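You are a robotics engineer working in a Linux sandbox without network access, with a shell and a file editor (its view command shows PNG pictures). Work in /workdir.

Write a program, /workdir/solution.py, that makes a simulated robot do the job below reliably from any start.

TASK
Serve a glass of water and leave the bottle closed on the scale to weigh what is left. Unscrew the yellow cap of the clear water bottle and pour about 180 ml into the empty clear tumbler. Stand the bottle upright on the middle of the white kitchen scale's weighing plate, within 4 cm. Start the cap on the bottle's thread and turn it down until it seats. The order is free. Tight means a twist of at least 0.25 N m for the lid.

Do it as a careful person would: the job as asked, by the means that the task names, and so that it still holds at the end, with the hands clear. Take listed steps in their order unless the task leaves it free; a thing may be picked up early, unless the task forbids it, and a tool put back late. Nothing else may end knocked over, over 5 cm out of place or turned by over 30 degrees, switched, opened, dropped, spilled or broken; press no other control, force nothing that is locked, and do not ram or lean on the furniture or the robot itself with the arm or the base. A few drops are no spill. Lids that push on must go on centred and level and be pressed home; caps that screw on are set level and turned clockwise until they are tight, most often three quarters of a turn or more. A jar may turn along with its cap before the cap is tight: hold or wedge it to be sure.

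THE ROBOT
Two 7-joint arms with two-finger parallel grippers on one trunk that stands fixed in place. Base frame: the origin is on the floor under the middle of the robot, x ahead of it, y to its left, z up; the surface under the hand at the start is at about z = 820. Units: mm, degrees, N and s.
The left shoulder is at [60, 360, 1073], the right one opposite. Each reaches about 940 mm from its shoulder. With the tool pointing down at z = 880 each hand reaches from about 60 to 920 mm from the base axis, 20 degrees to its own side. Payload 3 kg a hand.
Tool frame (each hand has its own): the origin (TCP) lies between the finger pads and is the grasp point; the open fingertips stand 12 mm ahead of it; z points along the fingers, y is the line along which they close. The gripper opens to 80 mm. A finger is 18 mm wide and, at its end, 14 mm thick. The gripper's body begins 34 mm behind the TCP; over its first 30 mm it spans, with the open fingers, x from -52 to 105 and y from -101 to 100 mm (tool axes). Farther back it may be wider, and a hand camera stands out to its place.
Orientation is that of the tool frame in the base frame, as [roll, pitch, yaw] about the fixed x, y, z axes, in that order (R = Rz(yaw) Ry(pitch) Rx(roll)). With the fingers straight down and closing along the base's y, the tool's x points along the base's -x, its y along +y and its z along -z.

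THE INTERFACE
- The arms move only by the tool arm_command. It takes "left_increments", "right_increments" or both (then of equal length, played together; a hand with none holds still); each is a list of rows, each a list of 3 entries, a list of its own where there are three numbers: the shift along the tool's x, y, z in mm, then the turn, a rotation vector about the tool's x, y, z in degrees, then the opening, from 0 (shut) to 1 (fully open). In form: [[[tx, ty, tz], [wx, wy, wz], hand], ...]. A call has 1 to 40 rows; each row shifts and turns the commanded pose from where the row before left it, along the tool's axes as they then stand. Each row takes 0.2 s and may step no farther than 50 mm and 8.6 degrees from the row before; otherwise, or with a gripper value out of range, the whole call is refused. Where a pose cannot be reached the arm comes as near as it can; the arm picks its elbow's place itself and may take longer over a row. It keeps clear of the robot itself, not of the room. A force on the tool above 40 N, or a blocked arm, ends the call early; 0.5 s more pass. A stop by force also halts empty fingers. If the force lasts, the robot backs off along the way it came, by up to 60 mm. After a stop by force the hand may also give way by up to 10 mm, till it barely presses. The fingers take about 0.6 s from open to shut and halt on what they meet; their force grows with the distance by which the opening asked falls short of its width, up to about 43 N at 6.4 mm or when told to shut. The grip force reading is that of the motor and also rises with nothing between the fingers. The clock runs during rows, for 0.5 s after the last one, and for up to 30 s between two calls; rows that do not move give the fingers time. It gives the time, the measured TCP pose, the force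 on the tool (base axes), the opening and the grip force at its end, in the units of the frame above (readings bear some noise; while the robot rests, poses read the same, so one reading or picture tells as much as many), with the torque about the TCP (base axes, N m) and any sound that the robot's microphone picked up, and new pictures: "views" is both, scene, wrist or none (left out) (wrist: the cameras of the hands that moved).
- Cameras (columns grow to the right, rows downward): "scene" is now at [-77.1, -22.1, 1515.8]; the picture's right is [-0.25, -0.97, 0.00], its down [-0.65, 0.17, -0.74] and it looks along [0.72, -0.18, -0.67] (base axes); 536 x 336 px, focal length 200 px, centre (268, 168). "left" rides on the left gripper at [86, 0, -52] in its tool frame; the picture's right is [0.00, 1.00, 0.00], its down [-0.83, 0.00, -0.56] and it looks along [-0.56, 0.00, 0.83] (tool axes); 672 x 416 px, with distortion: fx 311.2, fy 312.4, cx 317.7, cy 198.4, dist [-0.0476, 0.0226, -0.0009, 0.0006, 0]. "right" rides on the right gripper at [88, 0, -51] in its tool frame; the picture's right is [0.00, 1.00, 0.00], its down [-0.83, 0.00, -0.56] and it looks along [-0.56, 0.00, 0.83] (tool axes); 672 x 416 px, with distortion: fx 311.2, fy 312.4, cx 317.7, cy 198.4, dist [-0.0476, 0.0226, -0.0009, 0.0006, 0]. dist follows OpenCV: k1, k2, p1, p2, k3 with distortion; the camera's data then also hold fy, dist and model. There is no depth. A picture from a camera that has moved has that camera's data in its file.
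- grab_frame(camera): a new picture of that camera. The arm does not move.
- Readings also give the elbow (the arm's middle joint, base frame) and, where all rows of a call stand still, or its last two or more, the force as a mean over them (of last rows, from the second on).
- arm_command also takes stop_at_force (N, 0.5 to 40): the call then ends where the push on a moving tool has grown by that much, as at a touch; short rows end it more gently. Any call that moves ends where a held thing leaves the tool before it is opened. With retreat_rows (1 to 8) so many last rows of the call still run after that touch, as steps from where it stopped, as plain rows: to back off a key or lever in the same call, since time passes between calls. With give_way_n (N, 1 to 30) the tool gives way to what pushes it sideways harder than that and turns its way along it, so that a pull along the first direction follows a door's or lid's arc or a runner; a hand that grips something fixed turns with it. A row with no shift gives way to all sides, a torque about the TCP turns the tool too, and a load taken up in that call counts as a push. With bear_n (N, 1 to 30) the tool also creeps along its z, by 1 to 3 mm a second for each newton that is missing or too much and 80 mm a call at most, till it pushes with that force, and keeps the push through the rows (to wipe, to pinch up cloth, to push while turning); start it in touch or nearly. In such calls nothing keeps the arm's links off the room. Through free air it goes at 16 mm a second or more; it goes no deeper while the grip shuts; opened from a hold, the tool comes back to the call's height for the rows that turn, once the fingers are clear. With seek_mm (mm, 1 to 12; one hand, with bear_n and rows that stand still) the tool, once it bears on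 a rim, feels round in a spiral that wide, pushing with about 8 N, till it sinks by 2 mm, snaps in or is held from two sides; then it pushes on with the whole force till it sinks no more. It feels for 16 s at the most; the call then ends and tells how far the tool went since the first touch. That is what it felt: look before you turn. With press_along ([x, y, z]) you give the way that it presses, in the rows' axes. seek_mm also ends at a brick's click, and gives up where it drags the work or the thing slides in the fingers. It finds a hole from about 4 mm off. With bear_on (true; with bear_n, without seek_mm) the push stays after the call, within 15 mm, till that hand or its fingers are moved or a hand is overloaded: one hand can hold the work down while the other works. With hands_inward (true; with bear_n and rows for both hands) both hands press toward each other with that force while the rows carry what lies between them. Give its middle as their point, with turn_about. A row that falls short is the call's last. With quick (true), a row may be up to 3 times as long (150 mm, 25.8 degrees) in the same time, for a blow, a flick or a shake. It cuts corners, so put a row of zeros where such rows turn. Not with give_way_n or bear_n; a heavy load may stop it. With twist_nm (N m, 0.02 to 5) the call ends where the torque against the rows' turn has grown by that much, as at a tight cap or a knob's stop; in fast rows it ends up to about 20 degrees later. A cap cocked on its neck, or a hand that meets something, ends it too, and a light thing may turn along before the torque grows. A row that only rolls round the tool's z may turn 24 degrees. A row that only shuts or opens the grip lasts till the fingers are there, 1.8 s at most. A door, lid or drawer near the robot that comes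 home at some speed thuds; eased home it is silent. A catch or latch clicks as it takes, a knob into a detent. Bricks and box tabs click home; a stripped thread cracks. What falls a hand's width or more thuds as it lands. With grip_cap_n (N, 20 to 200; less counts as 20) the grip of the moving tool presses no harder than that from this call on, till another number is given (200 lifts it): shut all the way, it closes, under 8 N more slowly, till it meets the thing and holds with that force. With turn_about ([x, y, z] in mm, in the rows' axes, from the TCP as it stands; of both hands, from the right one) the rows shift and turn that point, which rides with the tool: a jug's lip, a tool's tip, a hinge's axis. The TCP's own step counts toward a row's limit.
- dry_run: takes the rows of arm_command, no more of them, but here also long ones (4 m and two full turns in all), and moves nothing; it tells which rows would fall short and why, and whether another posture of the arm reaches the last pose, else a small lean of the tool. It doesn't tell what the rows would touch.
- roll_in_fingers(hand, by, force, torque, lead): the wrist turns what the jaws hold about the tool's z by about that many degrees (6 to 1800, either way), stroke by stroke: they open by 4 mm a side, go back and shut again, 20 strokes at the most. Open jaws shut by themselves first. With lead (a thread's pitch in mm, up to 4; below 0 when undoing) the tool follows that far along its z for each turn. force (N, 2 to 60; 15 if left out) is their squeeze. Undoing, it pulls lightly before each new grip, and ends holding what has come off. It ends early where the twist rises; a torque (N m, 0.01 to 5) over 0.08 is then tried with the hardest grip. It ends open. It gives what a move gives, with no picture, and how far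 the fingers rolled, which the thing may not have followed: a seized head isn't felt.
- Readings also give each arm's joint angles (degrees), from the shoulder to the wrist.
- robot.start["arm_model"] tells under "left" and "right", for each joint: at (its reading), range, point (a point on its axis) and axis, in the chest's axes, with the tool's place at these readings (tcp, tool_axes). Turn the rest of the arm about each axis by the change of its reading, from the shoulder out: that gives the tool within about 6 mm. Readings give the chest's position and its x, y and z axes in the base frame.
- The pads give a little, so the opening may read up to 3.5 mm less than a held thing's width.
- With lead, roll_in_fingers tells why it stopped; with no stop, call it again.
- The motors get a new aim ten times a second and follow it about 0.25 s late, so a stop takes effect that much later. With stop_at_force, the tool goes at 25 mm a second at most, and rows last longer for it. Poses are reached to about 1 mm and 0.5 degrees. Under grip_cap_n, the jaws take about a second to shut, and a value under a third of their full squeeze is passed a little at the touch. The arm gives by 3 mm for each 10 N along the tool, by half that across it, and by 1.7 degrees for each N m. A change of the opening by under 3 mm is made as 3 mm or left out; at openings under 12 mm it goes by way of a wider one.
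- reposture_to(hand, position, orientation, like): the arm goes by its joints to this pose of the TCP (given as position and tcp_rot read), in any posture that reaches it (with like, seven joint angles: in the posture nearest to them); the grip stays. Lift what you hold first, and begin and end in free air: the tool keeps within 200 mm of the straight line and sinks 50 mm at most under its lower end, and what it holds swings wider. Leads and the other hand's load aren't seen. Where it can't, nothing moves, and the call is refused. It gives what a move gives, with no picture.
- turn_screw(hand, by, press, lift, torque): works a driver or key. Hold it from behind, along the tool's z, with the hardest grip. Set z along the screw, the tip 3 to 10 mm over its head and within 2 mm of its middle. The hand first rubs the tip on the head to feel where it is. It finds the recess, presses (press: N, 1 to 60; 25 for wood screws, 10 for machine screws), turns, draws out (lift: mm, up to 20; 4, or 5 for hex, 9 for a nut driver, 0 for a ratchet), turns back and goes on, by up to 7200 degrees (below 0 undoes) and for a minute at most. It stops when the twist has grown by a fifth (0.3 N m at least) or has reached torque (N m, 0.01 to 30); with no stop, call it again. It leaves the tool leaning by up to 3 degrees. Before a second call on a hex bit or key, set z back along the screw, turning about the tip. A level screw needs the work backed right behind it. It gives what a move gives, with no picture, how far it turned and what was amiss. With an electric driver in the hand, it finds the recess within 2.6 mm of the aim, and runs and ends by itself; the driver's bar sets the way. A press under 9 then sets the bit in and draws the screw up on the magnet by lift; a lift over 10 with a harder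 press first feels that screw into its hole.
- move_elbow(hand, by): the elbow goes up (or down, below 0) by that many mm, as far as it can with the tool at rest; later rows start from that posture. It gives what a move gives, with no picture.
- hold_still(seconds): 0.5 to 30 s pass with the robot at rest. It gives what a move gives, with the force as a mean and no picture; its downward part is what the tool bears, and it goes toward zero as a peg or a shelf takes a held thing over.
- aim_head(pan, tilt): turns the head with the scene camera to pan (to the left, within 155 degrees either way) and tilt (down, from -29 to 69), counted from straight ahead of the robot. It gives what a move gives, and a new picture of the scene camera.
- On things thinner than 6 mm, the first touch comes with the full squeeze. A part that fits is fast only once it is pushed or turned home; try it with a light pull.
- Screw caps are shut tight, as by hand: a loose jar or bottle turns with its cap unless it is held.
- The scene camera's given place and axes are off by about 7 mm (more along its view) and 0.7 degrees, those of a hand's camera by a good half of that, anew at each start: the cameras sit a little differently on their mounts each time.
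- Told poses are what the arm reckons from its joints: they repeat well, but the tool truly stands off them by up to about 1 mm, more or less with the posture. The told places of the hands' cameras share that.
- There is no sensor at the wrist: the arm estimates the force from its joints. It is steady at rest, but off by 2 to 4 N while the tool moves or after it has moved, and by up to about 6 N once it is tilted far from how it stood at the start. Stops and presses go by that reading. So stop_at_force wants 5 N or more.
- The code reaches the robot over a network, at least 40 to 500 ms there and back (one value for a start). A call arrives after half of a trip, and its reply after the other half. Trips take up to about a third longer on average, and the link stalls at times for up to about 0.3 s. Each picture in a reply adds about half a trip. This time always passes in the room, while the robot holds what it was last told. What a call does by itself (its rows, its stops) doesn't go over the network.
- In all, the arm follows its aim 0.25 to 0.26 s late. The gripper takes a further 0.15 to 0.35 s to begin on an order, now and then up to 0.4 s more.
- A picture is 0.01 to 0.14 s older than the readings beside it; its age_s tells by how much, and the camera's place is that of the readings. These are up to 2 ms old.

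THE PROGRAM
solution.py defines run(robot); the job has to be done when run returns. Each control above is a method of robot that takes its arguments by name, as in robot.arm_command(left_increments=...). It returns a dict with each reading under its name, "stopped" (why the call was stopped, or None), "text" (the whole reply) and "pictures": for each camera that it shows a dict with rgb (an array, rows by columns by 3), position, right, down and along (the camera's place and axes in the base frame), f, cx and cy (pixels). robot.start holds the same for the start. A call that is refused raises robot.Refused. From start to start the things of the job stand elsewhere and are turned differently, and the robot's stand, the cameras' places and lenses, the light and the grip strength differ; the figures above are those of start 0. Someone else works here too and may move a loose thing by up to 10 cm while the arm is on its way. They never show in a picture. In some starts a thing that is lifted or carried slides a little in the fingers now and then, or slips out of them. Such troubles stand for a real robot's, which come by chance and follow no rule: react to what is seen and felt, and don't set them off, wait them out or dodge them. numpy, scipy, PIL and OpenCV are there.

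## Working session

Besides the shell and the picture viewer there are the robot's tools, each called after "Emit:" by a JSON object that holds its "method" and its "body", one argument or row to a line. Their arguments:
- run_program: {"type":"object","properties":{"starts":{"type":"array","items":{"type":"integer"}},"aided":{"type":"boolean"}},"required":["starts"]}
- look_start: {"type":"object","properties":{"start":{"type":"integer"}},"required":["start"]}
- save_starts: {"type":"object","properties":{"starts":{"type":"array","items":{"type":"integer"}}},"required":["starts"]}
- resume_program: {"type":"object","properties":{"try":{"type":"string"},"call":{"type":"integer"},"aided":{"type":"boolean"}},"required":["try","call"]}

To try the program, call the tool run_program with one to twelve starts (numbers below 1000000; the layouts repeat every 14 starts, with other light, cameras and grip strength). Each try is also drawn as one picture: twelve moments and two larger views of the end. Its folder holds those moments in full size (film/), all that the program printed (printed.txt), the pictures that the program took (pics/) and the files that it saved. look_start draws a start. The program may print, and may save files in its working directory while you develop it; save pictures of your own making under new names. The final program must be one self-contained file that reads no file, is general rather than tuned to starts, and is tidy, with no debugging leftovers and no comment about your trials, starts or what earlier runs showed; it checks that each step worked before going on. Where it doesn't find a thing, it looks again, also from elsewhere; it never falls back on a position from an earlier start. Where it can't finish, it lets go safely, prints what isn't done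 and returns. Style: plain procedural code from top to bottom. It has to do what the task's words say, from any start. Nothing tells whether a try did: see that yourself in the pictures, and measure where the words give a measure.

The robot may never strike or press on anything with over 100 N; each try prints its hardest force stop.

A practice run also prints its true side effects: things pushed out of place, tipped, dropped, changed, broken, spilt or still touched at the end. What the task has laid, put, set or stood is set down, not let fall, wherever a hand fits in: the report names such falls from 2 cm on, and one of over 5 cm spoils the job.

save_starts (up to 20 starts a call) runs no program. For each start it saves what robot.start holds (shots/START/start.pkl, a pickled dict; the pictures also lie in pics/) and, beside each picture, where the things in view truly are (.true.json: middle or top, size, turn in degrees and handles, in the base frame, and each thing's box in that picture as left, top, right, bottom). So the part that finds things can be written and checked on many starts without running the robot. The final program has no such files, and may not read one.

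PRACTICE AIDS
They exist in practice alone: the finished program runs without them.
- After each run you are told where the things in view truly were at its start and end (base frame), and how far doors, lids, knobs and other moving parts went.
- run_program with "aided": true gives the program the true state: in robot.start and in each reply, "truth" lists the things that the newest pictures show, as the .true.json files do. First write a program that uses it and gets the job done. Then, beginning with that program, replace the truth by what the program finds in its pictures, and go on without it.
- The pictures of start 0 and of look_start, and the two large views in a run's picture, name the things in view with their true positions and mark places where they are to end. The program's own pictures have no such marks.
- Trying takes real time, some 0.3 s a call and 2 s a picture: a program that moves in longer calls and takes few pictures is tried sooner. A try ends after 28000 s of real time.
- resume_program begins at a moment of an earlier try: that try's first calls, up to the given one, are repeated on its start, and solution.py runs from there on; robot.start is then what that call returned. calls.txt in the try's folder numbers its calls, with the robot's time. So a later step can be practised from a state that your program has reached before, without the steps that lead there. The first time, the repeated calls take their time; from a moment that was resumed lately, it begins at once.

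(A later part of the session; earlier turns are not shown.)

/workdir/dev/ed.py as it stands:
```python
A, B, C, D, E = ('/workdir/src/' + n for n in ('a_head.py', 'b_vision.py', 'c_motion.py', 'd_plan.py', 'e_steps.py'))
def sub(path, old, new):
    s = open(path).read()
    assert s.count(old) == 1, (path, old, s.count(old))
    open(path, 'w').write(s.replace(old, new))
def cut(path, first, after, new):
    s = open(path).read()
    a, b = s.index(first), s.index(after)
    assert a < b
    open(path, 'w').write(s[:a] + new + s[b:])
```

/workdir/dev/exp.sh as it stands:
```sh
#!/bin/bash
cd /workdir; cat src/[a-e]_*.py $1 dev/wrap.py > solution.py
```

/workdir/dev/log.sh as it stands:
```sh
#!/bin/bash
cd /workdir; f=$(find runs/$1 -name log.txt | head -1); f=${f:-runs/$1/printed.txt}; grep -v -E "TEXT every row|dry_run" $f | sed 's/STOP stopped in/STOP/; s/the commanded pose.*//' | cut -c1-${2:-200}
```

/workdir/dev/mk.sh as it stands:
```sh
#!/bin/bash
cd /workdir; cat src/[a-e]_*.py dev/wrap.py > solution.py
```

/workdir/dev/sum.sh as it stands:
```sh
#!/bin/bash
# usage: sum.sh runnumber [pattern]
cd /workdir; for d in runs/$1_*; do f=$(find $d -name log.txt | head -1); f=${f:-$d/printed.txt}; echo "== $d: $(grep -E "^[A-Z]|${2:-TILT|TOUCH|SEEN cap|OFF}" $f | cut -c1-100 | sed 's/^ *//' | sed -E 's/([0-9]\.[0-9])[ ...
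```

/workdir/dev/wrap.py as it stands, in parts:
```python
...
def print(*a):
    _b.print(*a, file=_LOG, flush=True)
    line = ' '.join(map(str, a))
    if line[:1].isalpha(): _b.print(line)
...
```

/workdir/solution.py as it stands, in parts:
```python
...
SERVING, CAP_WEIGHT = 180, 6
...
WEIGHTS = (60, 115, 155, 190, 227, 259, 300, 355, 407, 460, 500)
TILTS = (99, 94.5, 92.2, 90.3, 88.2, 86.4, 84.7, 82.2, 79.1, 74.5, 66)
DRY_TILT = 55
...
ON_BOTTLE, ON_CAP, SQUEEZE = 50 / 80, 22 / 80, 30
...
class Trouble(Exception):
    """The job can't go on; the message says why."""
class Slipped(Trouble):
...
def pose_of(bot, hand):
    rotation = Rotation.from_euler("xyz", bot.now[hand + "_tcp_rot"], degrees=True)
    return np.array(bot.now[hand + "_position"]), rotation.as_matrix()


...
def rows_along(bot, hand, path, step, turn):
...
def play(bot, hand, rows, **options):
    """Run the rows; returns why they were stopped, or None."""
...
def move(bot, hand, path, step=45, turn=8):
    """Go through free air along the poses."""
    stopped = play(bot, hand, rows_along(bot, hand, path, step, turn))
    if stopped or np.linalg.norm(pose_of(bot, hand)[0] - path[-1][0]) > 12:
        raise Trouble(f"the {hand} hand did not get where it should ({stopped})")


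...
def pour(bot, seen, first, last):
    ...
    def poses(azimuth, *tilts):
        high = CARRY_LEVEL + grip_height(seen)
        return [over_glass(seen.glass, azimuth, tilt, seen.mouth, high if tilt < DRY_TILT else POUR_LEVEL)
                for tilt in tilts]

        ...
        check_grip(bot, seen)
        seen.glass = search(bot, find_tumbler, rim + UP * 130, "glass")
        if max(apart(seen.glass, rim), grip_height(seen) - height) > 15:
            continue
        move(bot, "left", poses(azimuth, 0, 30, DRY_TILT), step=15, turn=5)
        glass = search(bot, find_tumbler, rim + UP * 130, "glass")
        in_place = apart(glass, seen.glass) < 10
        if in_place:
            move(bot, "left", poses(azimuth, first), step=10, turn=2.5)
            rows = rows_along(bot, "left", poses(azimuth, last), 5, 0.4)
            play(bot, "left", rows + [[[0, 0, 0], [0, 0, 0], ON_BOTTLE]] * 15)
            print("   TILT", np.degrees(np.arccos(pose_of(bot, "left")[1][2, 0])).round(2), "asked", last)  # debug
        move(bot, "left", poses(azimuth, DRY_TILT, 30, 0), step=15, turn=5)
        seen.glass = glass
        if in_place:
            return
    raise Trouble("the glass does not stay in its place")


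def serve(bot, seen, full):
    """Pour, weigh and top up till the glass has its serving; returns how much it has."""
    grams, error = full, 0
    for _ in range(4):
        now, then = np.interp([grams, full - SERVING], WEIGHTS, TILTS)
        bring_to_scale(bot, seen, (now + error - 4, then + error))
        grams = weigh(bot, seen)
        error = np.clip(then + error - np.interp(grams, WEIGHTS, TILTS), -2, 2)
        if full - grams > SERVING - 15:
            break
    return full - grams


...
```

```bash
cd /workdir && for r in 017 018 019 020 021; do dev/sum.sh $r "TILT|WEIGHT" 2>/dev/null | cut -c1-260; done
```

```text
== runs/017_start101: WEIGHT 427;TILT 87.9 asked 87.4;WEIGHT 240;The glass holds 181 ml.;WEIGHT 246;The closed bottle weighs 246 g.;Done.;
== runs/017_start102: WEIGHT 427;TILT 87.0 asked 87.4;Stopped: the bottle is not to be seen.;Could not let go: there is no free place for the cap.;Not done: pouring the water; closing the bottle; leaving it on the middle of the scale.;
== runs/017_start103: WEIGHT 427;The bottle slipped out of the fingers; looking for it.;TILT 87.5 asked 87.4;WEIGHT 240;The glass holds 181 ml.;WEIGHT 246;The closed bottle weighs 246 g.;Done.;
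== runs/017_start104: WEIGHT 427;TILT 87.5 asked 87.4;WEIGHT 244;The glass holds 177 ml.;WEIGHT 250;The closed bottle weighs 250 g.;Done.;
== runs/017_start105: WEIGHT 427;TILT 87.3 asked 87.4;WEIGHT 250;The glass holds 171 ml.;WEIGHT 256;The closed bottle weighs 256 g.;Done.;
== runs/017_start106: WEIGHT 427;TILT 87.7 asked 87.4;Stopped: the bottle is not to be seen.;Could not let go: there is no free place for the cap.;Not done: pouring the water; closing the bottle; leaving it on the middle of the scale.;
== runs/017_start107: WEIGHT 427;TILT 87.4 asked 87.4;Stopped: the bottle is not to be seen.;Could not let go: there is no free place for the cap.;Not done: pouring the water; closing the bottle; leaving it on the middle of the scale.;
== runs/017_start108: WEIGHT 427;TILT 87.2 asked 87.4;Stopped: the bottle is not to be seen.;Could not let go: there is no free place for the cap.;Not done: pouring the water; closing the bottle; leaving it on the middle of the scale.;
== runs/017_start109: WEIGHT 427;TILT 87.4 asked 87.4;WEIGHT 247;The glass holds 174 ml.;Stopped: the cap does not start on the thread.;Could not let go: there is no free place for the cap.;Not done: closing the bottle; leaving it on the middle of the scale.;
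== runs/017_start110: WEIGHT 427;TILT 87.6 asked 87.4;WEIGHT 243;The glass holds 178 ml.;WEIGHT 249;The closed bottle weighs 249 g.;Done.;
== runs/017_start111: WEIGHT 427;TILT 87.5 asked 87.4;WEIGHT 244;The glass holds 177 ml.;Stopped: the cap does not start on the thread.;Not done: closing the bottle; leaving it on the middle of the scale.;
== runs/017_start112: WEIGHT 427;TILT 87.9 asked 87.4;Stopped: the bottle is not to be seen.;Could not let go: there is no free place for the cap.;Not done: pouring the water; closing the bottle; leaving it on the middle of the scale.;
== runs/018_start109: REL off [-0. -0.] t 18.0 hand [ 748.4 -124.3 1055.8] lid ([748.0, -124.0, 1051.0], 8.0, 1) bottle ([;REL off [ 1.4 -0.5] t 9.6 hand [ 749.8 -123.5 1056.1] lid ([749.0, -124.0, 1051.0], 7.0, 1) bottle (;REL off [1.2 1.6] t 8.2 hand [ 748.7
== runs/019_*: 
== runs/020_start100: REL (200, 'fast') 3 8101101001028100100011110201090001121001;REL (200, 'staged') 1 0000101101101000001111090110200101200010;REL (30, 'fast') 0 0121011120012111111100010210011021001101;REL (22, 'fast') 1 11001000110201100010030010111001050
== runs/021_start104: REL start yaw -122.2 Mz R 0.0 L -0.2 lid-bottle 56.0 bottle -116.0 104.0 ;REL back yaw -117.7 Mz R -0.4 L 0.0 lid-bottle 59.0 bottle -115.0 103.0 ;REL back yaw -112.7 Mz R -0.2 L -0.0 lid-bottle 64.0 bottle -115.0 103.0 ;REL back yaw -107
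```

```bash
cd /workdir/dev && cat > /tmp/e1.py <<'EOF'
from ed import *
sub(A, "TILTS = (99, 94.5, 92.2, 90.3, 88.2, 86.4, 84.7, 82.2, 79.1, 74.5, 66)",
       "TILTS = (99, 94.5, 92.3, 90.4, 88.4, 86.9, 84.9, 82.3, 79.1, 74.5, 66)")
sub(E, """            move(bot, "left", poses(azimuth, first), step=10, turn=2.5)
            rows = rows_along(bot, "left", poses(azimuth, last), 5, 0.4)
            play(bot, "left", rows + [[[0, 0, 0], [0, 0, 0], ON_BOTTLE]] * 15)
""", """            for tilt, pace in ((first, 2.5), (last - 0.7, 0.4), (last, 0.4)):
                move(bot, "left", poses(azimuth, tilt), step=10, turn=pace)
            play(bot, "left", [[[0, 0, 0], [0, 0, 0], ON_BOTTLE]] * 12)
""")
sub(E, """        error = np.clip(then + error - np.interp(grams, WEIGHTS, TILTS), -2, 2)
        if full - grams > SERVING - 15:
""", """        error = np.clip(0.6 * (then + error - np.interp(grams, WEIGHTS, TILTS)), -2, 2)
        if full - grams > SERVING - 12:
""")
EOF
python /tmp/e1.py 2>&1 || PYTHONPATH=. python /tmp/e1.py; ./mk.sh; grep -n "pace" ../solution.py
```

```text
Traceback (most recent call last):
  File "/tmp/e1.py", line 1, in <module>
    from ed import *
ModuleNotFoundError: No module named 'ed'
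8:from types import SimpleNamespace
92:    a = np.linspace(0, 2 * np.pi, count, endpoint=False)
97:    return np.array(list(product(*(np.linspace(a, b, 2 + int(b - a) // 20) for a, b in spans))))
733:            for tilt, pace in ((first, 2.5), (last - 0.7, 0.4), (last, 0.4)):
734:                move(bot, "left", poses(azimuth, tilt), step=10, turn=pace)
918:    bot = SimpleNamespace(robot=robot, now=robot.start, opening={"left": 1, "right": 1})
921:    seen = SimpleNamespace(bottle=None, mouth=None, cap=None, open=False, glass=None, scale=None, spray=None)
```

View /workdir/runs/022_start114/film.png

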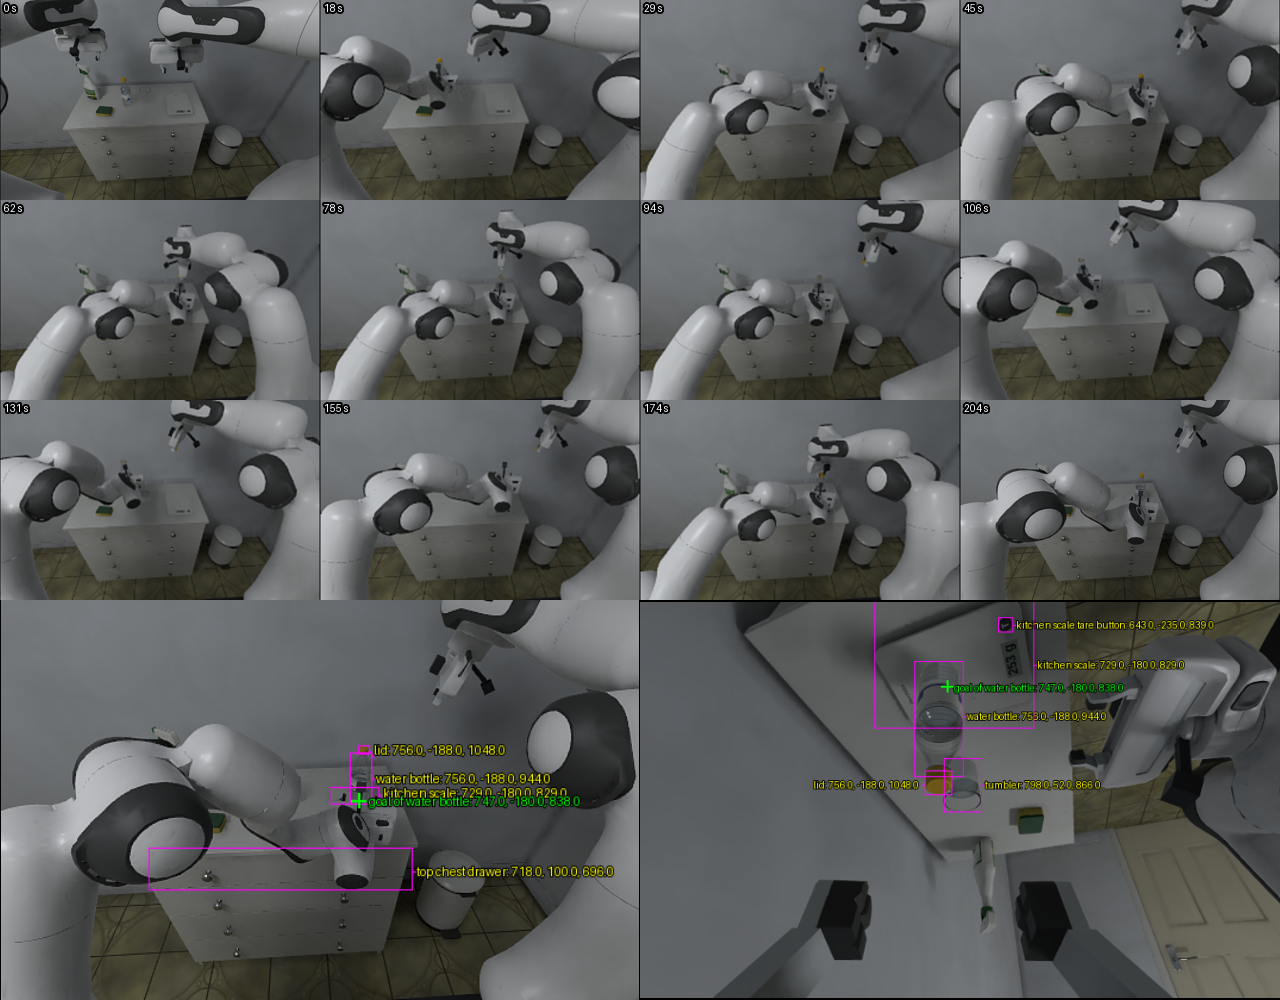

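Emit:
{"method": "run_program", "body": {
  "starts": [125,126,127,128,129,130,131,132,133,134,135,136],
  "aided": true
}}

```text
start 125: the program ran to its end; ended at 171 s after 145 calls; force stops 0; side effects: none; picture: runs/023_start125/film.png
truly, at the start (base frame, mm): water bottle middle [770.0, 82.0, 926.0], turned -169.0 degrees; tumbler middle [823.0, 190.0, 866.0], turned 113.0 degrees; kitchen scale pan top [747.0, -230.0, 838.0], turned -90.0 degrees; lid middle [770.0, 82.0, 1030.0], turned -169.0 degrees; kitchen scale tare button middle [643.0, -285.0, 839.0], slid to -0.0 (shut 0.0, open 2.0); kitchen scale middle [729.0, -230.0, 829.0], turned -90.0 degrees
truly, at the end (base frame, mm): water bottle middle [745.0, -235.0, 944.0], turned 170.0 degrees; tumbler middle [823.0, 190.0, 866.0], turned 113.0 degrees; kitchen scale pan top [747.0, -230.0, 838.0], turned -90.0 degrees; lid middle [745.0, -235.0, 1048.0], turned -149.0 degrees; kitchen scale tare button middle [643.0, -285.0, 839.0], slid to -0.0 (shut 0.0, open 2.0); kitchen scale middle [729.0, -230.0, 829.0], turned -90.0 degrees; top chest drawer middle [718.0, 50.0, 696.0], slid to 0.0 (shut 0.0, open 343.0)
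truly, parts that move: kitchen scale tare button slides from 0 (shut) to 2 (open) mm: -0 at the start, -0 to -0 on the way, -0 at the end; spray bottle trigger turns from 0 (shut) to 20 (open) degrees: -0 at the start, -0 to -0 on the way, -0 at the end; top chest drawer slides from 0 (shut) to 343 (open) mm: 0 at the start, 0 to 0 on the way, 0 at the end; second chest drawer slides from 0 (shut) to 343 (open) mm: 0 at the start, 0 to 0 on the way, 0 at the end
The glass holds 176 ml.
The closed bottle weighs 251 g.
Done.

start 126: the program ran to its end; ended at 232 s after 168 calls; force stops 0; side effects: none; picture: runs/023_start126/film.png
truly, at the start (base frame, mm): water bottle middle [799.0, 206.0, 926.0], turned -73.0 degrees; tumbler middle [826.0, 82.0, 866.0], turned 58.0 degrees; kitchen scale pan top [747.0, -180.0, 838.0], turned -90.0 degrees; lid middle [799.0, 206.0, 1030.0], turned -73.0 degrees; spray bottle trigger middle [868.0, 471.0, 1045.0], turned to -0.0 degrees (shut 0.0, open 20.0); kitchen scale tare button middle [643.0, -235.0, 839.0], slid to -0.0 (shut 0.0, open 2.0); kitchen scale middle [729.0, -180.0, 829.0], turned -90.0 degrees; sponge middle [679.0, 320.0, 836.0]
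truly, at the end (base frame, mm): water bottle middle [747.0, -188.0, 944.0], turned -87.0 degrees; tumbler middle [826.0, 82.0, 866.0], turned 58.0 degrees; kitchen scale pan top [747.0, -180.0, 838.0], turned -90.0 degrees; lid middle [747.0, -188.0, 1048.0], turned -56.0 degrees; kitchen scale tare button middle [643.0, -235.0, 839.0], slid to -0.0 (shut 0.0, open 2.0); kitchen scale middle [729.0, -180.0, 829.0], turned -90.0 degrees; top chest drawer middle [718.0, 100.0, 696.0], slid to 0.0 (shut 0.0, open 343.0)
truly, parts that move: spray bottle trigger turns from 0 (shut) to 20 (open) degrees: -0 at the start, -0 to -0 on the way, -0 at the end; kitchen scale tare button slides from 0 (shut) to 2 (open) mm: -0 at the start, -0 to -0 on the way, -0 at the end; top chest drawer slides from 0 (shut) to 343 (open) mm: 0 at the start, 0 to 0 on the way, 0 at the end; second chest drawer slides from 0 (shut) to 343 (open) mm: 0 at the start, 0 to 0 on the way, 0 at the end
The bottle slipped out of the fingers; looking for it.
The bottle slipped out of the fingers; looking for it.
The glass holds 188 ml.
The closed bottle weighs 239 g.
Done.

start 127: the program ran to its end; ended at 242 s after 144 calls; force stops 0; side effects: none; picture: runs/023_start127/film.png
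truly, at the start (base frame, mm): water bottle middle [821.0, 265.0, 926.0], turned -37.0 degrees; tumbler middle [885.0, 2.0, 866.0], turned -163.0 degrees; kitchen scale pan top [747.0, -230.0, 838.0], turned -90.0 degrees; lid middle [821.0, 265.0, 1030.0], turned -37.0 degrees; kitchen scale tare button middle [643.0, -285.0, 839.0], slid to -0.0 (shut 0.0, open 2.0); spray bottle trigger middle [867.0, 421.0, 1045.0], turned to -0.0 degrees (shut 0.0, open 20.0)
truly, at the end (base frame, mm): water bottle middle [752.0, -237.0, 944.0], turned -86.0 degrees; tumbler middle [885.0, 2.0, 866.0], turned -163.0 degrees; kitchen scale pan top [747.0, -230.0, 838.0], turned -90.0 degrees; lid middle [752.0, -237.0, 1048.0], turned -45.0 degrees; kitchen scale tare button middle [643.0, -285.0, 839.0], slid to -0.0 (shut 0.0, open 2.0); kitchen scale middle [729.0, -230.0, 829.0], turned -90.0 degrees; top chest drawer middle [718.0, 50.0, 696.0], slid to 0.0 (shut 0.0, open 343.0)
truly, parts that move: kitchen scale tare button slides from 0 (shut) to 2 (open) mm: -0 at the start, -0 to -0 on the way, -0 at the end; spray bottle trigger turns from 0 (shut) to 20 (open) degrees: -0 at the start, -0 to -0 on the way, -0 at the end; top chest drawer slides from 0 (shut) to 343 (open) mm: 0 at the start, 0 to 0 on the way, 0 at the end; second chest drawer slides from 0 (shut) to 343 (open) mm: 0 at the start, 0 to 0 on the way, 0 at the end
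The glass holds 186 ml.
The closed bottle weighs 241 g.
Done.

start 128: the program ran to its end; ended at 175 s after 144 calls; force stops 0; side effects: none; picture: runs/023_start128/film.png
truly, at the start (base frame, mm): water bottle middle [756.0, 176.0, 926.0], turned 115.0 degrees; tumbler middle [798.0, 52.0, 866.0], turned 144.0 degrees; kitchen scale pan top [747.0, -180.0, 838.0], turned -90.0 degrees; lid middle [756.0, 176.0, 1030.0], turned 115.0 degrees; kitchen scale tare button middle [643.0, -235.0, 839.0], slid to -0.0 (shut 0.0, open 2.0); kitchen scale middle [729.0, -180.0, 829.0], turned -90.0 degrees
truly, at the end (base frame, mm): water bottle middle [748.0, -181.0, 944.0], turned 99.0 degrees; tumbler middle [798.0, 52.0, 866.0], turned 144.0 degrees; kitchen scale pan top [747.0, -180.0, 838.0], turned -90.0 degrees; lid middle [748.0, -181.0, 1048.0], turned 141.0 degrees; kitchen scale tare button middle [643.0, -235.0, 839.0], slid to -0.0 (shut 0.0, open 2.0); kitchen scale middle [729.0, -180.0, 829.0], turned -90.0 degrees; top chest drawer middle [718.0, 100.0, 696.0], slid to 0.0 (shut 0.0, open 343.0)
truly, parts that move: kitchen scale tare button slides from 0 (shut) to 2 (open) mm: -0 at the start, -0 to -0 on the way, -0 at the end; spray bottle trigger turns from 0 (shut) to 20 (open) degrees: -0 at the start, -0 to -0 on the way, -0 at the end; top chest drawer slides from 0 (shut) to 343 (open) mm: 0 at the start, 0 to 0 on the way, 0 at the end; second chest drawer slides from 0 (shut) to 343 (open) mm: 0 at the start, 0 to 0 on the way, 0 at the end
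The glass holds 182 ml.
The closed bottle weighs 245 g.
Done.

start 129: the program ran to its end; ended at 195 s after 141 calls; force stops 0; side effects: none; picture: runs/023_start129/film.png
truly, at the start (base frame, mm): water bottle middle [749.0, 194.0, 926.0], turned 120.0 degrees; tumbler middle [804.0, -12.0, 866.0], turned -111.0 degrees; kitchen scale pan top [747.0, -180.0, 838.0], turned -90.0 degrees; lid middle [749.0, 194.0, 1030.0], turned 120.0 degrees; sponge middle [679.0, 320.0, 836.0]; spray bottle trigger middle [868.0, 471.0, 1045.0], turned to -0.0 degrees (shut 0.0, open 20.0); kitchen scale tare button middle [643.0, -235.0, 839.0], slid to -0.0 (shut 0.0, open 2.0); spray bottle middle [849.0, 440.0, 955.0], turned -120.0 degrees; kitchen scale middle [729.0, -180.0, 829.0], turned -90.0 degrees
truly, at the end (base frame, mm): water bottle middle [747.0, -185.0, 944.0], turned 94.0 degrees; tumbler middle [804.0, -12.0, 866.0], turned -111.0 degrees; kitchen scale pan top [747.0, -180.0, 838.0], turned -90.0 degrees; kitchen scale tare button middle [643.0, -235.0, 839.0], slid to -0.0 (shut 0.0, open 2.0); lid middle [747.0, -185.0, 1048.0], turned 132.0 degrees; kitchen scale middle [729.0, -180.0, 829.0], turned -90.0 degrees; top chest drawer middle [718.0, 100.0, 696.0], slid to 0.0 (shut 0.0, open 343.0)
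truly, parts that move: spray bottle trigger turns from 0 (shut) to 20 (open) degrees: -0 at the start, -0 to -0 on the way, -0 at the end; kitchen scale tare button slides from 0 (shut) to 2 (open) mm: -0 at the start, -0 to -0 on the way, -0 at the end; top chest drawer slides from 0 (shut) to 343 (open) mm: 0 at the start, 0 to 0 on the way, 0 at the end; second chest drawer slides from 0 (shut) to 343 (open) mm: 0 at the start, 0 to 0 on the way, 0 at the end
The glass holds 179 ml.
The closed bottle weighs 248 g.
Done.

start 130: the program ran to its end; ended at 171 s after 140 calls; force stops 0; side effects: none; picture: runs/023_start130/film.png
truly, at the start (base frame, mm): water bottle middle [716.0, 173.0, 926.0], turned -29.0 degrees; tumbler middle [735.0, 40.0, 866.0], turned -167.0 degrees; kitchen scale pan top [747.0, -180.0, 838.0], turned -90.0 degrees; lid middle [716.0, 173.0, 1030.0], turned -29.0 degrees; kitchen scale tare button middle [643.0, -235.0, 839.0], slid to -0.0 (shut 0.0, open 2.0); kitchen scale middle [729.0, -180.0, 829.0], turned -90.0 degrees
truly, at the end (base frame, mm): water bottle middle [734.0, -183.0, 944.0], turned -68.0 degrees; tumbler middle [735.0, 40.0, 866.0], turned -167.0 degrees; lid middle [734.0, -183.0, 1048.0], turned -31.0 degrees; kitchen scale tare button middle [643.0, -235.0, 839.0], slid to -0.0 (shut 0.0, open 2.0); kitchen scale middle [729.0, -180.0, 829.0], turned -90.0 degrees; top chest drawer middle [718.0, 100.0, 696.0], slid to 0.0 (shut 0.0, open 343.0)
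truly, parts that move: kitchen scale tare button slides from 0 (shut) to 2 (open) mm: -0 at the start, -0 to -0 on the way, -0 at the end; spray bottle trigger turns from 0 (shut) to 20 (open) degrees: -0 at the start, -0 to -0 on the way, -0 at the end; top chest drawer slides from 0 (shut) to 343 (open) mm: 0 at the start, 0 to 0 on the way, 0 at the end; second chest drawer slides from 0 (shut) to 343 (open) mm: 0 at the start, 0 to 0 on the way, 0 at the end
The glass holds 185 ml.
The closed bottle weighs 242 g.
Done.

start 131: the program ran to its end; ended at 171 s after 142 calls; force stops 0; side effects: none; picture: runs/023_start131/film.png
truly, at the start (base frame, mm): water bottle middle [706.0, 152.0, 926.0], turned 69.0 degrees; tumbler middle [837.0, 129.0, 866.0], turned -110.0 degrees; kitchen scale pan top [747.0, -130.0, 838.0], turned -90.0 degrees; lid middle [706.0, 152.0, 1030.0], turned 69.0 degrees; kitchen scale tare button middle [643.0, -185.0, 839.0], slid to -0.0 (shut 0.0, open 2.0); sponge middle [679.0, 370.0, 836.0]; kitchen scale middle [729.0, -130.0, 829.0], turned -90.0 degrees; spray bottle middle [849.0, 490.0, 955.0], turned -120.0 degrees
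truly, at the end (base frame, mm): water bottle middle [748.0, -135.0, 944.0], turned 45.0 degrees; tumbler middle [837.0, 129.0, 866.0], turned -110.0 degrees; kitchen scale pan top [747.0, -130.0, 838.0], turned -90.0 degrees; kitchen scale tare button middle [643.0, -185.0, 839.0], slid to -0.0 (shut 0.0, open 2.0); lid middle [748.0, -135.0, 1048.0], turned 86.0 degrees; kitchen scale middle [729.0, -130.0, 829.0], turned -90.0 degrees; top chest drawer middle [718.0, 150.0, 696.0], slid to 0.0 (shut 0.0, open 343.0)
truly, parts that move: kitchen scale tare button slides from 0 (shut) to 2 (open) mm: -0 at the start, -0 to -0 on the way, -0 at the end; top chest drawer slides from 0 (shut) to 343 (open) mm: 0 at the start, 0 to 0 on the way, 0 at the end; spray bottle trigger turns from 0 (shut) to 20 (open) degrees: -0 at the start, -0 to -0 on the way, -0 at the end; second chest drawer slides from 0 (shut) to 343 (open) mm: 0 at the start, 0 to 0 on the way, 0 at the end
The glass holds 178 ml.
The closed bottle weighs 249 g.
Done.

start 132: the program ran to its end; ended at 211 s after 148 calls; force stops 0; side effects: none; picture: runs/023_start132/film.png
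truly, at the start (base frame, mm): water bottle middle [654.0, 185.0, 926.0], turned -79.0 degrees; tumbler middle [786.0, 119.0, 866.0], turned 108.0 degrees; kitchen scale pan top [747.0, -180.0, 838.0], turned -90.0 degrees; lid middle [654.0, 185.0, 1030.0], turned -79.0 degrees; kitchen scale tare button middle [643.0, -235.0, 839.0], slid to -0.0 (shut 0.0, open 2.0); kitchen scale middle [729.0, -180.0, 829.0], turned -90.0 degrees; sponge middle [679.0, 320.0, 836.0]
truly, at the end (base frame, mm): water bottle middle [750.0, -182.0, 944.0], turned -103.0 degrees; tumbler middle [786.0, 119.0, 866.0], turned 108.0 degrees; kitchen scale pan top [747.0, -180.0, 838.0], turned -90.0 degrees; lid middle [750.0, -182.0, 1048.0], turned -70.0 degrees; kitchen scale tare button middle [643.0, -235.0, 839.0], slid to -0.0 (shut 0.0, open 2.0); kitchen scale middle [729.0, -180.0, 829.0], turned -90.0 degrees; top chest drawer middle [718.0, 100.0, 696.0], slid to 0.0 (shut 0.0, open 343.0)
truly, parts that move: kitchen scale tare button slides from 0 (shut) to 2 (open) mm: -0 at the start, -0 to -0 on the way, -0 at the end; spray bottle trigger turns from 0 (shut) to 20 (open) degrees: -0 at the start, -0 to -0 on the way, -0 at the end; top chest drawer slides from 0 (shut) to 343 (open) mm: 0 at the start, 0 to 0 on the way, 0 at the end; second chest drawer slides from 0 (shut) to 343 (open) mm: 0 at the start, 0 to 0 on the way, 0 at the end
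The glass holds 182 ml.
The closed bottle weighs 246 g.
Done.

start 133: the program ran to its end; ended at 172 s after 150 calls; force stops 0; side effects: none; picture: runs/023_start133/film.png
truly, at the start (base frame, mm): water bottle middle [808.0, 229.0, 926.0], turned -37.0 degrees; tumbler middle [942.0, 31.0, 866.0], turned -143.0 degrees; kitchen scale pan top [747.0, -180.0, 838.0], turned -90.0 degrees; lid middle [808.0, 229.0, 1030.0], turned -37.0 degrees; sponge middle [679.0, 320.0, 836.0]; spray bottle trigger middle [868.0, 471.0, 1045.0], turned to -0.0 degrees (shut 0.0, open 20.0); spray bottle middle [849.0, 440.0, 955.0], turned -120.0 degrees; kitchen scale tare button middle [643.0, -235.0, 839.0], slid to -0.0 (shut 0.0, open 2.0)
truly, at the end (base frame, mm): water bottle middle [746.0, -181.0, 944.0], turned -66.0 degrees; tumbler middle [942.0, 31.0, 866.0], turned -143.0 degrees; kitchen scale pan top [747.0, -180.0, 838.0], turned -90.0 degrees; lid middle [746.0, -181.0, 1048.0], turned -32.0 degrees; kitchen scale tare button middle [643.0, -235.0, 839.0], slid to -0.0 (shut 0.0, open 2.0); kitchen scale middle [729.0, -180.0, 829.0], turned -90.0 degrees; top chest drawer middle [718.0, 100.0, 696.0], slid to 0.0 (shut 0.0, open 343.0)
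truly, parts that move: spray bottle trigger turns from 0 (shut) to 20 (open) degrees: -0 at the start, -0 to -0 on the way, -0 at the end; kitchen scale tare button slides from 0 (shut) to 2 (open) mm: -0 at the start, -0 to -0 on the way, -0 at the end; top chest drawer slides from 0 (shut) to 343 (open) mm: 0 at the start, 0 to 0 on the way, 0 at the end; second chest drawer slides from 0 (shut) to 343 (open) mm: 0 at the start, 0 to 0 on the way, 0 at the end
The glass holds 180 ml.
The closed bottle weighs 247 g.
Done.

start 134: the program ran to its end; ended at 173 s after 136 calls; force stops 0; side effects: none; picture: runs/023_start134/film.png
truly, at the start (base frame, mm): water bottle middle [789.0, 122.0, 926.0], turned 20.0 degrees; tumbler middle [648.0, -13.0, 866.0], turned -97.0 degrees; kitchen scale pan top [747.0, -180.0, 838.0], turned -90.0 degrees; lid middle [789.0, 122.0, 1030.0], turned 20.0 degrees; kitchen scale tare button middle [643.0, -235.0, 839.0], slid to -0.0 (shut 0.0, open 2.0); kitchen scale middle [729.0, -180.0, 829.0], turned -90.0 degrees; sponge middle [679.0, 320.0, 836.0]
truly, at the end (base frame, mm): water bottle middle [755.0, -181.0, 944.0], turned -9.0 degrees; tumbler middle [648.0, -13.0, 866.0], turned -97.0 degrees; kitchen scale pan top [747.0, -180.0, 838.0], turned -90.0 degrees; kitchen scale tare button middle [643.0, -235.0, 839.0], slid to -0.0 (shut 0.0, open 2.0); lid middle [755.0, -181.0, 1048.0], turned 29.0 degrees; kitchen scale middle [729.0, -180.0, 829.0], turned -90.0 degrees; top chest drawer middle [718.0, 100.0, 696.0], slid to 0.0 (shut 0.0, open 343.0)
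truly, parts that move: kitchen scale tare button slides from 0 (shut) to 2 (open) mm: -0 at the start, -0 to -0 on the way, -0 at the end; spray bottle trigger turns from 0 (shut) to 20 (open) degrees: -0 at the start, -0 to -0 on the way, -0 at the end; top chest drawer slides from 0 (shut) to 343 (open) mm: 0 at the start, 0 to 0 on the way, 0 at the end; second chest drawer slides from 0 (shut) to 343 (open) mm: 0 at the start, 0 to 0 on the way, 0 at the end
The glass holds 181 ml.
The closed bottle weighs 246 g.
Done.

start 135: the program ran to its end; ended at 169 s after 139 calls; force stops 0; side effects: none; picture: runs/023_start135/film.png
truly, at the start (base frame, mm): water bottle middle [826.0, 205.0, 926.0], turned -38.0 degrees; tumbler middle [781.0, 84.0, 866.0], turned 174.0 degrees; kitchen scale pan top [747.0, -180.0, 838.0], turned -90.0 degrees; lid middle [826.0, 205.0, 1030.0], turned -38.0 degrees; spray bottle trigger middle [867.0, 472.0, 1045.0], turned to -0.0 degrees (shut 0.0, open 20.0); sponge middle [679.0, 320.0, 836.0]; spray bottle middle [849.0, 440.0, 955.0], turned -120.0 degrees
truly, at the end (base frame, mm): water bottle middle [751.0, -181.0, 944.0], turned -65.0 degrees; tumbler middle [781.0, 84.0, 866.0], turned 174.0 degrees; kitchen scale pan top [747.0, -180.0, 838.0], turned -90.0 degrees; kitchen scale tare button middle [643.0, -235.0, 839.0], slid to -0.0 (shut 0.0, open 2.0); lid middle [751.0, -181.0, 1048.0], turned -29.0 degrees; kitchen scale middle [729.0, -180.0, 829.0], turned -90.0 degrees; top chest drawer middle [718.0, 100.0, 696.0], slid to 0.0 (shut 0.0, open 343.0)
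truly, parts that move: spray bottle trigger turns from 0 (shut) to 20 (open) degrees: -0 at the start, -0 to -0 on the way, -0 at the end; kitchen scale tare button slides from 0 (shut) to 2 (open) mm: -0 at the start, -0 to -0 on the way, -0 at the end; top chest drawer slides from 0 (shut) to 343 (open) mm: 0 at the start, 0 to 0 on the way, 0 at the end; second chest drawer slides from 0 (shut) to 343 (open) mm: 0 at the start, 0 to 0 on the way, 0 at the end
The glass holds 177 ml.
The closed bottle weighs 250 g.
Done.

start 136: the program ran to its end; ended at 189 s after 155 calls; force stops 0; side effects: none; picture: runs/023_start136/film.png
truly, at the start (base frame, mm): water bottle middle [761.0, 98.0, 926.0], turned -132.0 degrees; tumbler middle [826.0, -34.0, 866.0], turned -178.0 degrees; kitchen scale pan top [747.0, -180.0, 838.0], turned -90.0 degrees; lid middle [761.0, 98.0, 1030.0], turned -132.0 degrees; kitchen scale tare button middle [643.0, -235.0, 839.0], slid to -0.0 (shut 0.0, open 2.0); kitchen scale middle [729.0, -180.0, 829.0], turned -90.0 degrees; sponge middle [679.0, 320.0, 836.0]; spray bottle middle [849.0, 440.0, 955.0], turned -120.0 degrees
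truly, at the end (base frame, mm): water bottle middle [749.0, -181.0, 944.0], turned -147.0 degrees; tumbler middle [826.0, -34.0, 866.0], turned -178.0 degrees; kitchen scale pan top [747.0, -180.0, 838.0], turned -90.0 degrees; lid middle [749.0, -181.0, 1048.0], turned -115.0 degrees; kitchen scale tare button middle [643.0, -235.0, 839.0], slid to -0.0 (shut 0.0, open 2.0); kitchen scale middle [729.0, -180.0, 829.0], turned -90.0 degrees; top chest drawer middle [718.0, 100.0, 696.0], slid to 0.0 (shut 0.0, open 343.0)
truly, parts that move: kitchen scale tare button slides from 0 (shut) to 2 (open) mm: -0 at the start, -0 to -0 on the way, -0 at the end; spray bottle trigger turns from 0 (shut) to 20 (open) degrees: -0 at the start, -0 to -0 on the way, -0 at the end; top chest drawer slides from 0 (shut) to 343 (open) mm: 0 at the start, 0 to 0 on the way, 0 at the end; second chest drawer slides from 0 (shut) to 343 (open) mm: 0 at the start, 0 to 0 on the way, 0 at the end
The bottle slipped out of the fingers; looking for it.
The glass holds 176 ml.
The closed bottle weighs 251 g.
Done.
```

```bash
cd /workdir && dev/sum.sh 023 "TILT|WEIGHT|TOUCH" | cut -c1-420; dev/log.sh 023_start126 170 | grep -n -B12 -A8 "slipped" | head -80
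```

```text
== runs/023_start125: WEIGHT 427;TILT 87.7 asked 87.7;WEIGHT 245;The glass holds 176 ml.;TOUCH 5.3;WEIGHT 251;The closed bottle weighs 251 g.;Done.;
== runs/023_start126: The bottle slipped out of the fingers; looking for it.;The bottle slipped out of the fingers; looking for it.;WEIGHT 427;TILT 87.8 asked 87.7;WEIGHT 233;The glass holds 188 ml.;TOUCH 5.2;WEIGHT 239;The closed bottle weighs 239 g.;Done.;
== runs/023_start127: WEIGHT 427;TILT 87.7 asked 87.7;WEIGHT 235;The glass holds 186 ml.;TOUCH 3.9;WEIGHT 241;The closed bottle weighs 241 g.;Done.;
== runs/023_start128: WEIGHT 427;TILT 88.1 asked 87.7;WEIGHT 239;The glass holds 182 ml.;TOUCH 4.5;WEIGHT 245;The closed bottle weighs 245 g.;Done.;
== runs/023_start129: WEIGHT 427;TILT 87.6 asked 87.7;WEIGHT 242;The glass holds 179 ml.;TOUCH 11.5;TOUCH seek 5.1;WEIGHT 248;The closed bottle weighs 248 g.;Done.;
== runs/023_start130: WEIGHT 427;TILT 87.9 asked 87.7;WEIGHT 236;The glass holds 185 ml.;TOUCH 3.8;WEIGHT 242;The closed bottle weighs 242 g.;Done.;
== runs/023_start131: WEIGHT 427;TILT 87.6 asked 87.7;WEIGHT 243;The glass holds 178 ml.;TOUCH 5.7;WEIGHT 249;The closed bottle weighs 249 g.;Done.;
== runs/023_start132: WEIGHT 427;TILT 87.7 asked 87.7;WEIGHT 239;The glass holds 182 ml.;TOUCH 11.8;TOUCH seek 5.8;WEIGHT 246;The closed bottle weighs 246 g.;Done.;
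== runs/023_start133: WEIGHT 427;TILT 87.7 asked 87.7;WEIGHT 241;The glass holds 180 ml.;TOUCH 5.9;WEIGHT 247;The closed bottle weighs 247 g.;Done.;
== runs/023_start134: WEIGHT 427;TILT 87.9 asked 87.7;WEIGHT 240;The glass holds 181 ml.;TOUCH 5.5;WEIGHT 246;The closed bottle weighs 246 g.;Done.;
== runs/023_start135: WEIGHT 427;TILT 87.6 asked 87.7;WEIGHT 244;The glass holds 177 ml.;TOUCH 12.0;TOUCH seek 5.5;WEIGHT 250;The closed bottle weighs 250 g.;Done.;
== runs/023_start136: The bottle slipped out of the fingers; looking for it.;WEIGHT 427;TILT 87.5 asked 87.7;WEIGHT 245;The glass holds 176 ml.;TOUCH 11.3;TOUCH seek 4.8;WEIGHT 251;The closed bottle weighs 251 g.;Done.;
20- 10 arm L 2  t13.0 w19 p[730.1 194.8 934.2] e[65.6 -90.0 120.4] F[-4.3 0.4 -7.4] M[0.58 -0.69 -0.3] g[80.0 80.0] q7 -12.9
21- 11 arm L 4  t14.6 w20 p[789.3 202.3 934.8] e[-49.8 -90.0 -124.1] F[-6.5 1.0 -6.1] M[0.23 -0.56 -0.37] g[80.0 80.0] q7 -13.9
22- 12 arm L 1 {'grip_cap_n': 30} t17.1 w25 p[789.5 202.6 935.3] e[97.0 -89.9 89.0] F[-6.3 1.2 -6.3] M[0.22 -0.52 -0.26] g[59.8 80.0] q7 -13.7
23-      TRUE water bottle [799.0, 204.0, 927.0] -73.0 0
24-      TRUE lid [800.0, 203.0, 1030.0] -73.0 0
25- 13 arm L 2  t18.2 w27 p[789.1 202.5 947.4] e[143.4 -89.9 42.6] F[-4.5 0.7 -11.0] M[0.23 -0.65 -0.43] g[59.8 80.0] q7 -14.4
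26-      TRUE water bottle [799.0, 204.0, 939.0] -73.0 1
27-      TRUE lid [800.0, 203.0, 1042.0] -73.0 1
28- 14 arm L 5  t19.7 w30 p[789.7 201.6 1044.1] e[40.5 -89.9 145.4] F[-6.0 0.0 -7.0] M[0.4 -0.69 -0.35] g[54.4 80.0] q7 -19.9
29-      STOP row 5 (left hand): the held thing left the tool; 
30-      TRUE water bottle [797.0, 200.0, 927.0] -69.0 0
31-      TRUE lid [797.0, 200.0, 1030.0] -69.0 0
32:The bottle slipped out of the fingers; looking for it.
33- 15 arm L 1 {'grip_cap_n': 30} t21.0 w32 p[789.7 201.7 1044.1] e[36.4 -89.8 149.6] F[-6.1 -0.2 -6.4] M[0.48 -0.63 -0.49] g[80.0 80.0] q7 -19.9
34-      TRUE water bottle [797.0, 200.0, 926.0] -69.0 0
35- 16 arm L 4  t22.6 w34 p[730.3 195.1 1043.8] e[38.5 -89.9 147.5] F[-4.7 0.9 -6.3] M[0.49 -0.69 -0.48] g[80.0 80.0] q7 -19.7
36-   CHOSE (np.float64(5.752504559128107), 115.0) 19.2
37- 18 arm L 1  t24.2 w36 p[716.9 194.1 1074.5] e[-141.9 -90.0 -32.5] F[-6.1 -0.3 -6.1] M[0.28 -0.61 -0.18] g[80.0 80.0] q7 -21.9
38- 19 grab_frame L  
39-   SEEN bottle [792.7 196.6 820. ] glass [822.  80. 911.]
40- 20 arm L 2  t26.0 w39 p[719.5 189.2 990.2] e[98.2 -89.9 87.8] F[-4.9 -0.6 -6.2] M[0.34 -0.64 -0.22] g[80.0 80.0] q7 -16.5
--
43- 22 arm L 2  t27.7 w43 p[728.9 190.5 935.1] e[18.6 -89.6 166.9] F[-5.4 -0.5 -5.2] M[0.44 -0.68 -0.31] g[80.0 80.0] q7 -12.9
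44- 23 arm L 3  t29.1 w45 p[787.4 195.5 934.9] e[-113.3 -89.7 -61.1] F[-5.9 -0.4 -5.8] M[0.32 -0.56 -0.33] g[80.0 80.0] q7 -14.5
45- 24 arm L 1 {'grip_cap_n': 30} t31.7 w50 p[787.4 195.2 934.6] e[-169.2 -89.5 -5.1] F[-5.3 -0.2 -6.1] M[0.38 -0.64 -0.14] g[59.0 80.0] q7 -14.5
46-      TRUE water bottle [797.0, 197.0, 927.0] -69.0 0
47-      TRUE lid [797.0, 196.0, 1030.0] -69.0 0
48- 25 arm L 2  t33.0 w53 p[787.0 195.6 946.2] e[-147.8 -89.7 -26.5] F[-4.8 0.3 -10.1] M[0.26 -0.59 -0.44] g[59.0 80.0] q7 -15.1
49-      TRUE water bottle [797.0, 197.0, 938.0] -69.0 1
50-      TRUE lid [797.0, 196.0, 1042.0] -69.0 1
51- 26 arm L 5  t34.3 w56 p[787.7 195.2 1026.2] e[-148.8 -89.6 -25.4] F[-5.6 0.8 -5.7] M[0.27 -0.69 -0.34] g[55.4 80.0] q7 -19.7
52-      STOP row 4 (left hand): the held thing left the tool; 
53-      TRUE water bottle [797.0, 196.0, 926.0] -69.0 0
54-      TRUE lid [797.0, 196.0, 1030.0] -69.0 0
55:The bottle slipped out of the fingers; looking for it.
56- 27 arm L 1 {'grip_cap_n': 30} t35.6 w57 p[787.8 195.3 1025.9] e[-143.2 -89.7 -31.0] F[-5.4 1.2 -7.1] M[0.31 -0.68 -0.38] g[80.0 80.0] q7 -19.6
57- 28 arm L 3  t37.0 w59 p[728.2 189.4 1026.4] e[-144.7 -89.7 -29.6] F[-5.7 0.7 -6.3] M[0.43 -0.68 -0.27] g[80.0 80.0] q7 -19.3
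58-   CHOSE (np.float64(5.23964160702144), 115.0) 20.7
59- 30 arm L 2  t38.5 w61 p[714.9 188.8 1074.2] e[-133.5 -89.7 -41.2] F[-5.3 0.5 -7.2] M[0.42 -0.76 -0.29] g[80.0 80.0] q7 -22.5
60- 31 grab_frame L  
61-   SEEN bottle [792.3 192.4 820. ] glass [822.  80. 911.]
62- 32 arm L 2  t40.2 w65 p[719.5 184.9 992.0] e[44.6 -89.6 140.6] F[-5.3 -0.3 -6.4] M[0.39 -0.79 -0.05] g[80.0 80.0] q7 -16.1
63- 33 grab_frame L  
```

```bash
cd /workdir && python - <<'EOF'
import glob,re,ast
for f in sorted(glob.glob('runs/0*_start*/log.txt')):
    last={}; gripped=False; out=[]
    for line in open(f):
        m=re.match(r'\s+TRUE (water bottle|tumbler|kitchen scale pan|spray bottle|sponge) (\[.*?\])',line)
        if m:
            p=ast.literal_eval(m.group(2)); n=m.group(1)
            if n in last and (n!='water bottle' or not gripped):
                d=((p[0]-last[n][0])**2+(p[1]-last[n][1])**2)**.5
                if d>8: out.append((n,last[n],p,cur))
            last[n]=p
        else:
            m=re.match(r'\s*(\d+) ',line)
            if m: cur=line[:40]
            if 'grip_cap_n' in line and ' arm L' in line: gripped=True
    if out: print(f,out[:3])
EOF
```

```text
runs/020_start100/log.txt [('water bottle', [748.0, -183.0, 947.0], [741.0, -191.0, 947.0], '  1 arm L 1  t160.2 w1 p[745.8 -183.2 93'), ('water bottle', [741.0, -191.0, 947.0], [736.0, -198.0, 945.0], '  2 arm L 1  t160.9 w2 p[739.1 -189.9 93')]
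```

```bash
cd /workdir && cat > dev/x_giveup.py <<'EOF'


_modes = ['air', 'thread', 'neck', 'tilt', 'closedair', 'tight']
_orig_run = run
def run(robot):
    g = globals()
    rng = np.random.default_rng(int(robot.start['pictures']['scene']['rgb'].astype(int).sum()))
    mode = _modes[rng.integers(len(_modes))]
    print('MODE', mode)
    def fail(*a, **k): raise Trouble('test')
    if mode == 'air':
        old = g['stand_on_scale']
        g['stand_on_scale'] = lambda bot, seen: fail() if seen.open else old(bot, seen)
    if mode == 'closedair':
        g['set_down_'] = g['set_down']
        def sd(bot, seen, foot):
            g['set_down'] = g['set_down_']; fail()
        g['set_down'] = sd
    if mode == 'thread':
        g['comes_off'] = fail
    if mode == 'neck':
        old = g['feel']
        g['feel'] = lambda bot, hand, goal, force, step=3: (old(bot, hand, goal, force, step), fail()) if step == 2 else old(bot, hand, goal, force, step)
    if mode == 'tilt':
        old = g['search']
        def s(bot, find, target, what):
            if what == 'glass' and pose_of(bot, 'left')[1][2, 0] < 0.8: fail()
            return old(bot, find, target, what)
        g['search'] = s
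    if mode == 'tight':
        old = g['start_cap']
        g['start_cap'] = lambda bot, seen: (old(bot, seen), fail())
    _orig_run(robot)
EOF
dev/exp.sh dev/x_giveup.py; python -c "import ast;ast.parse(open('solution.py').read())"
```

```text
(no output)
```

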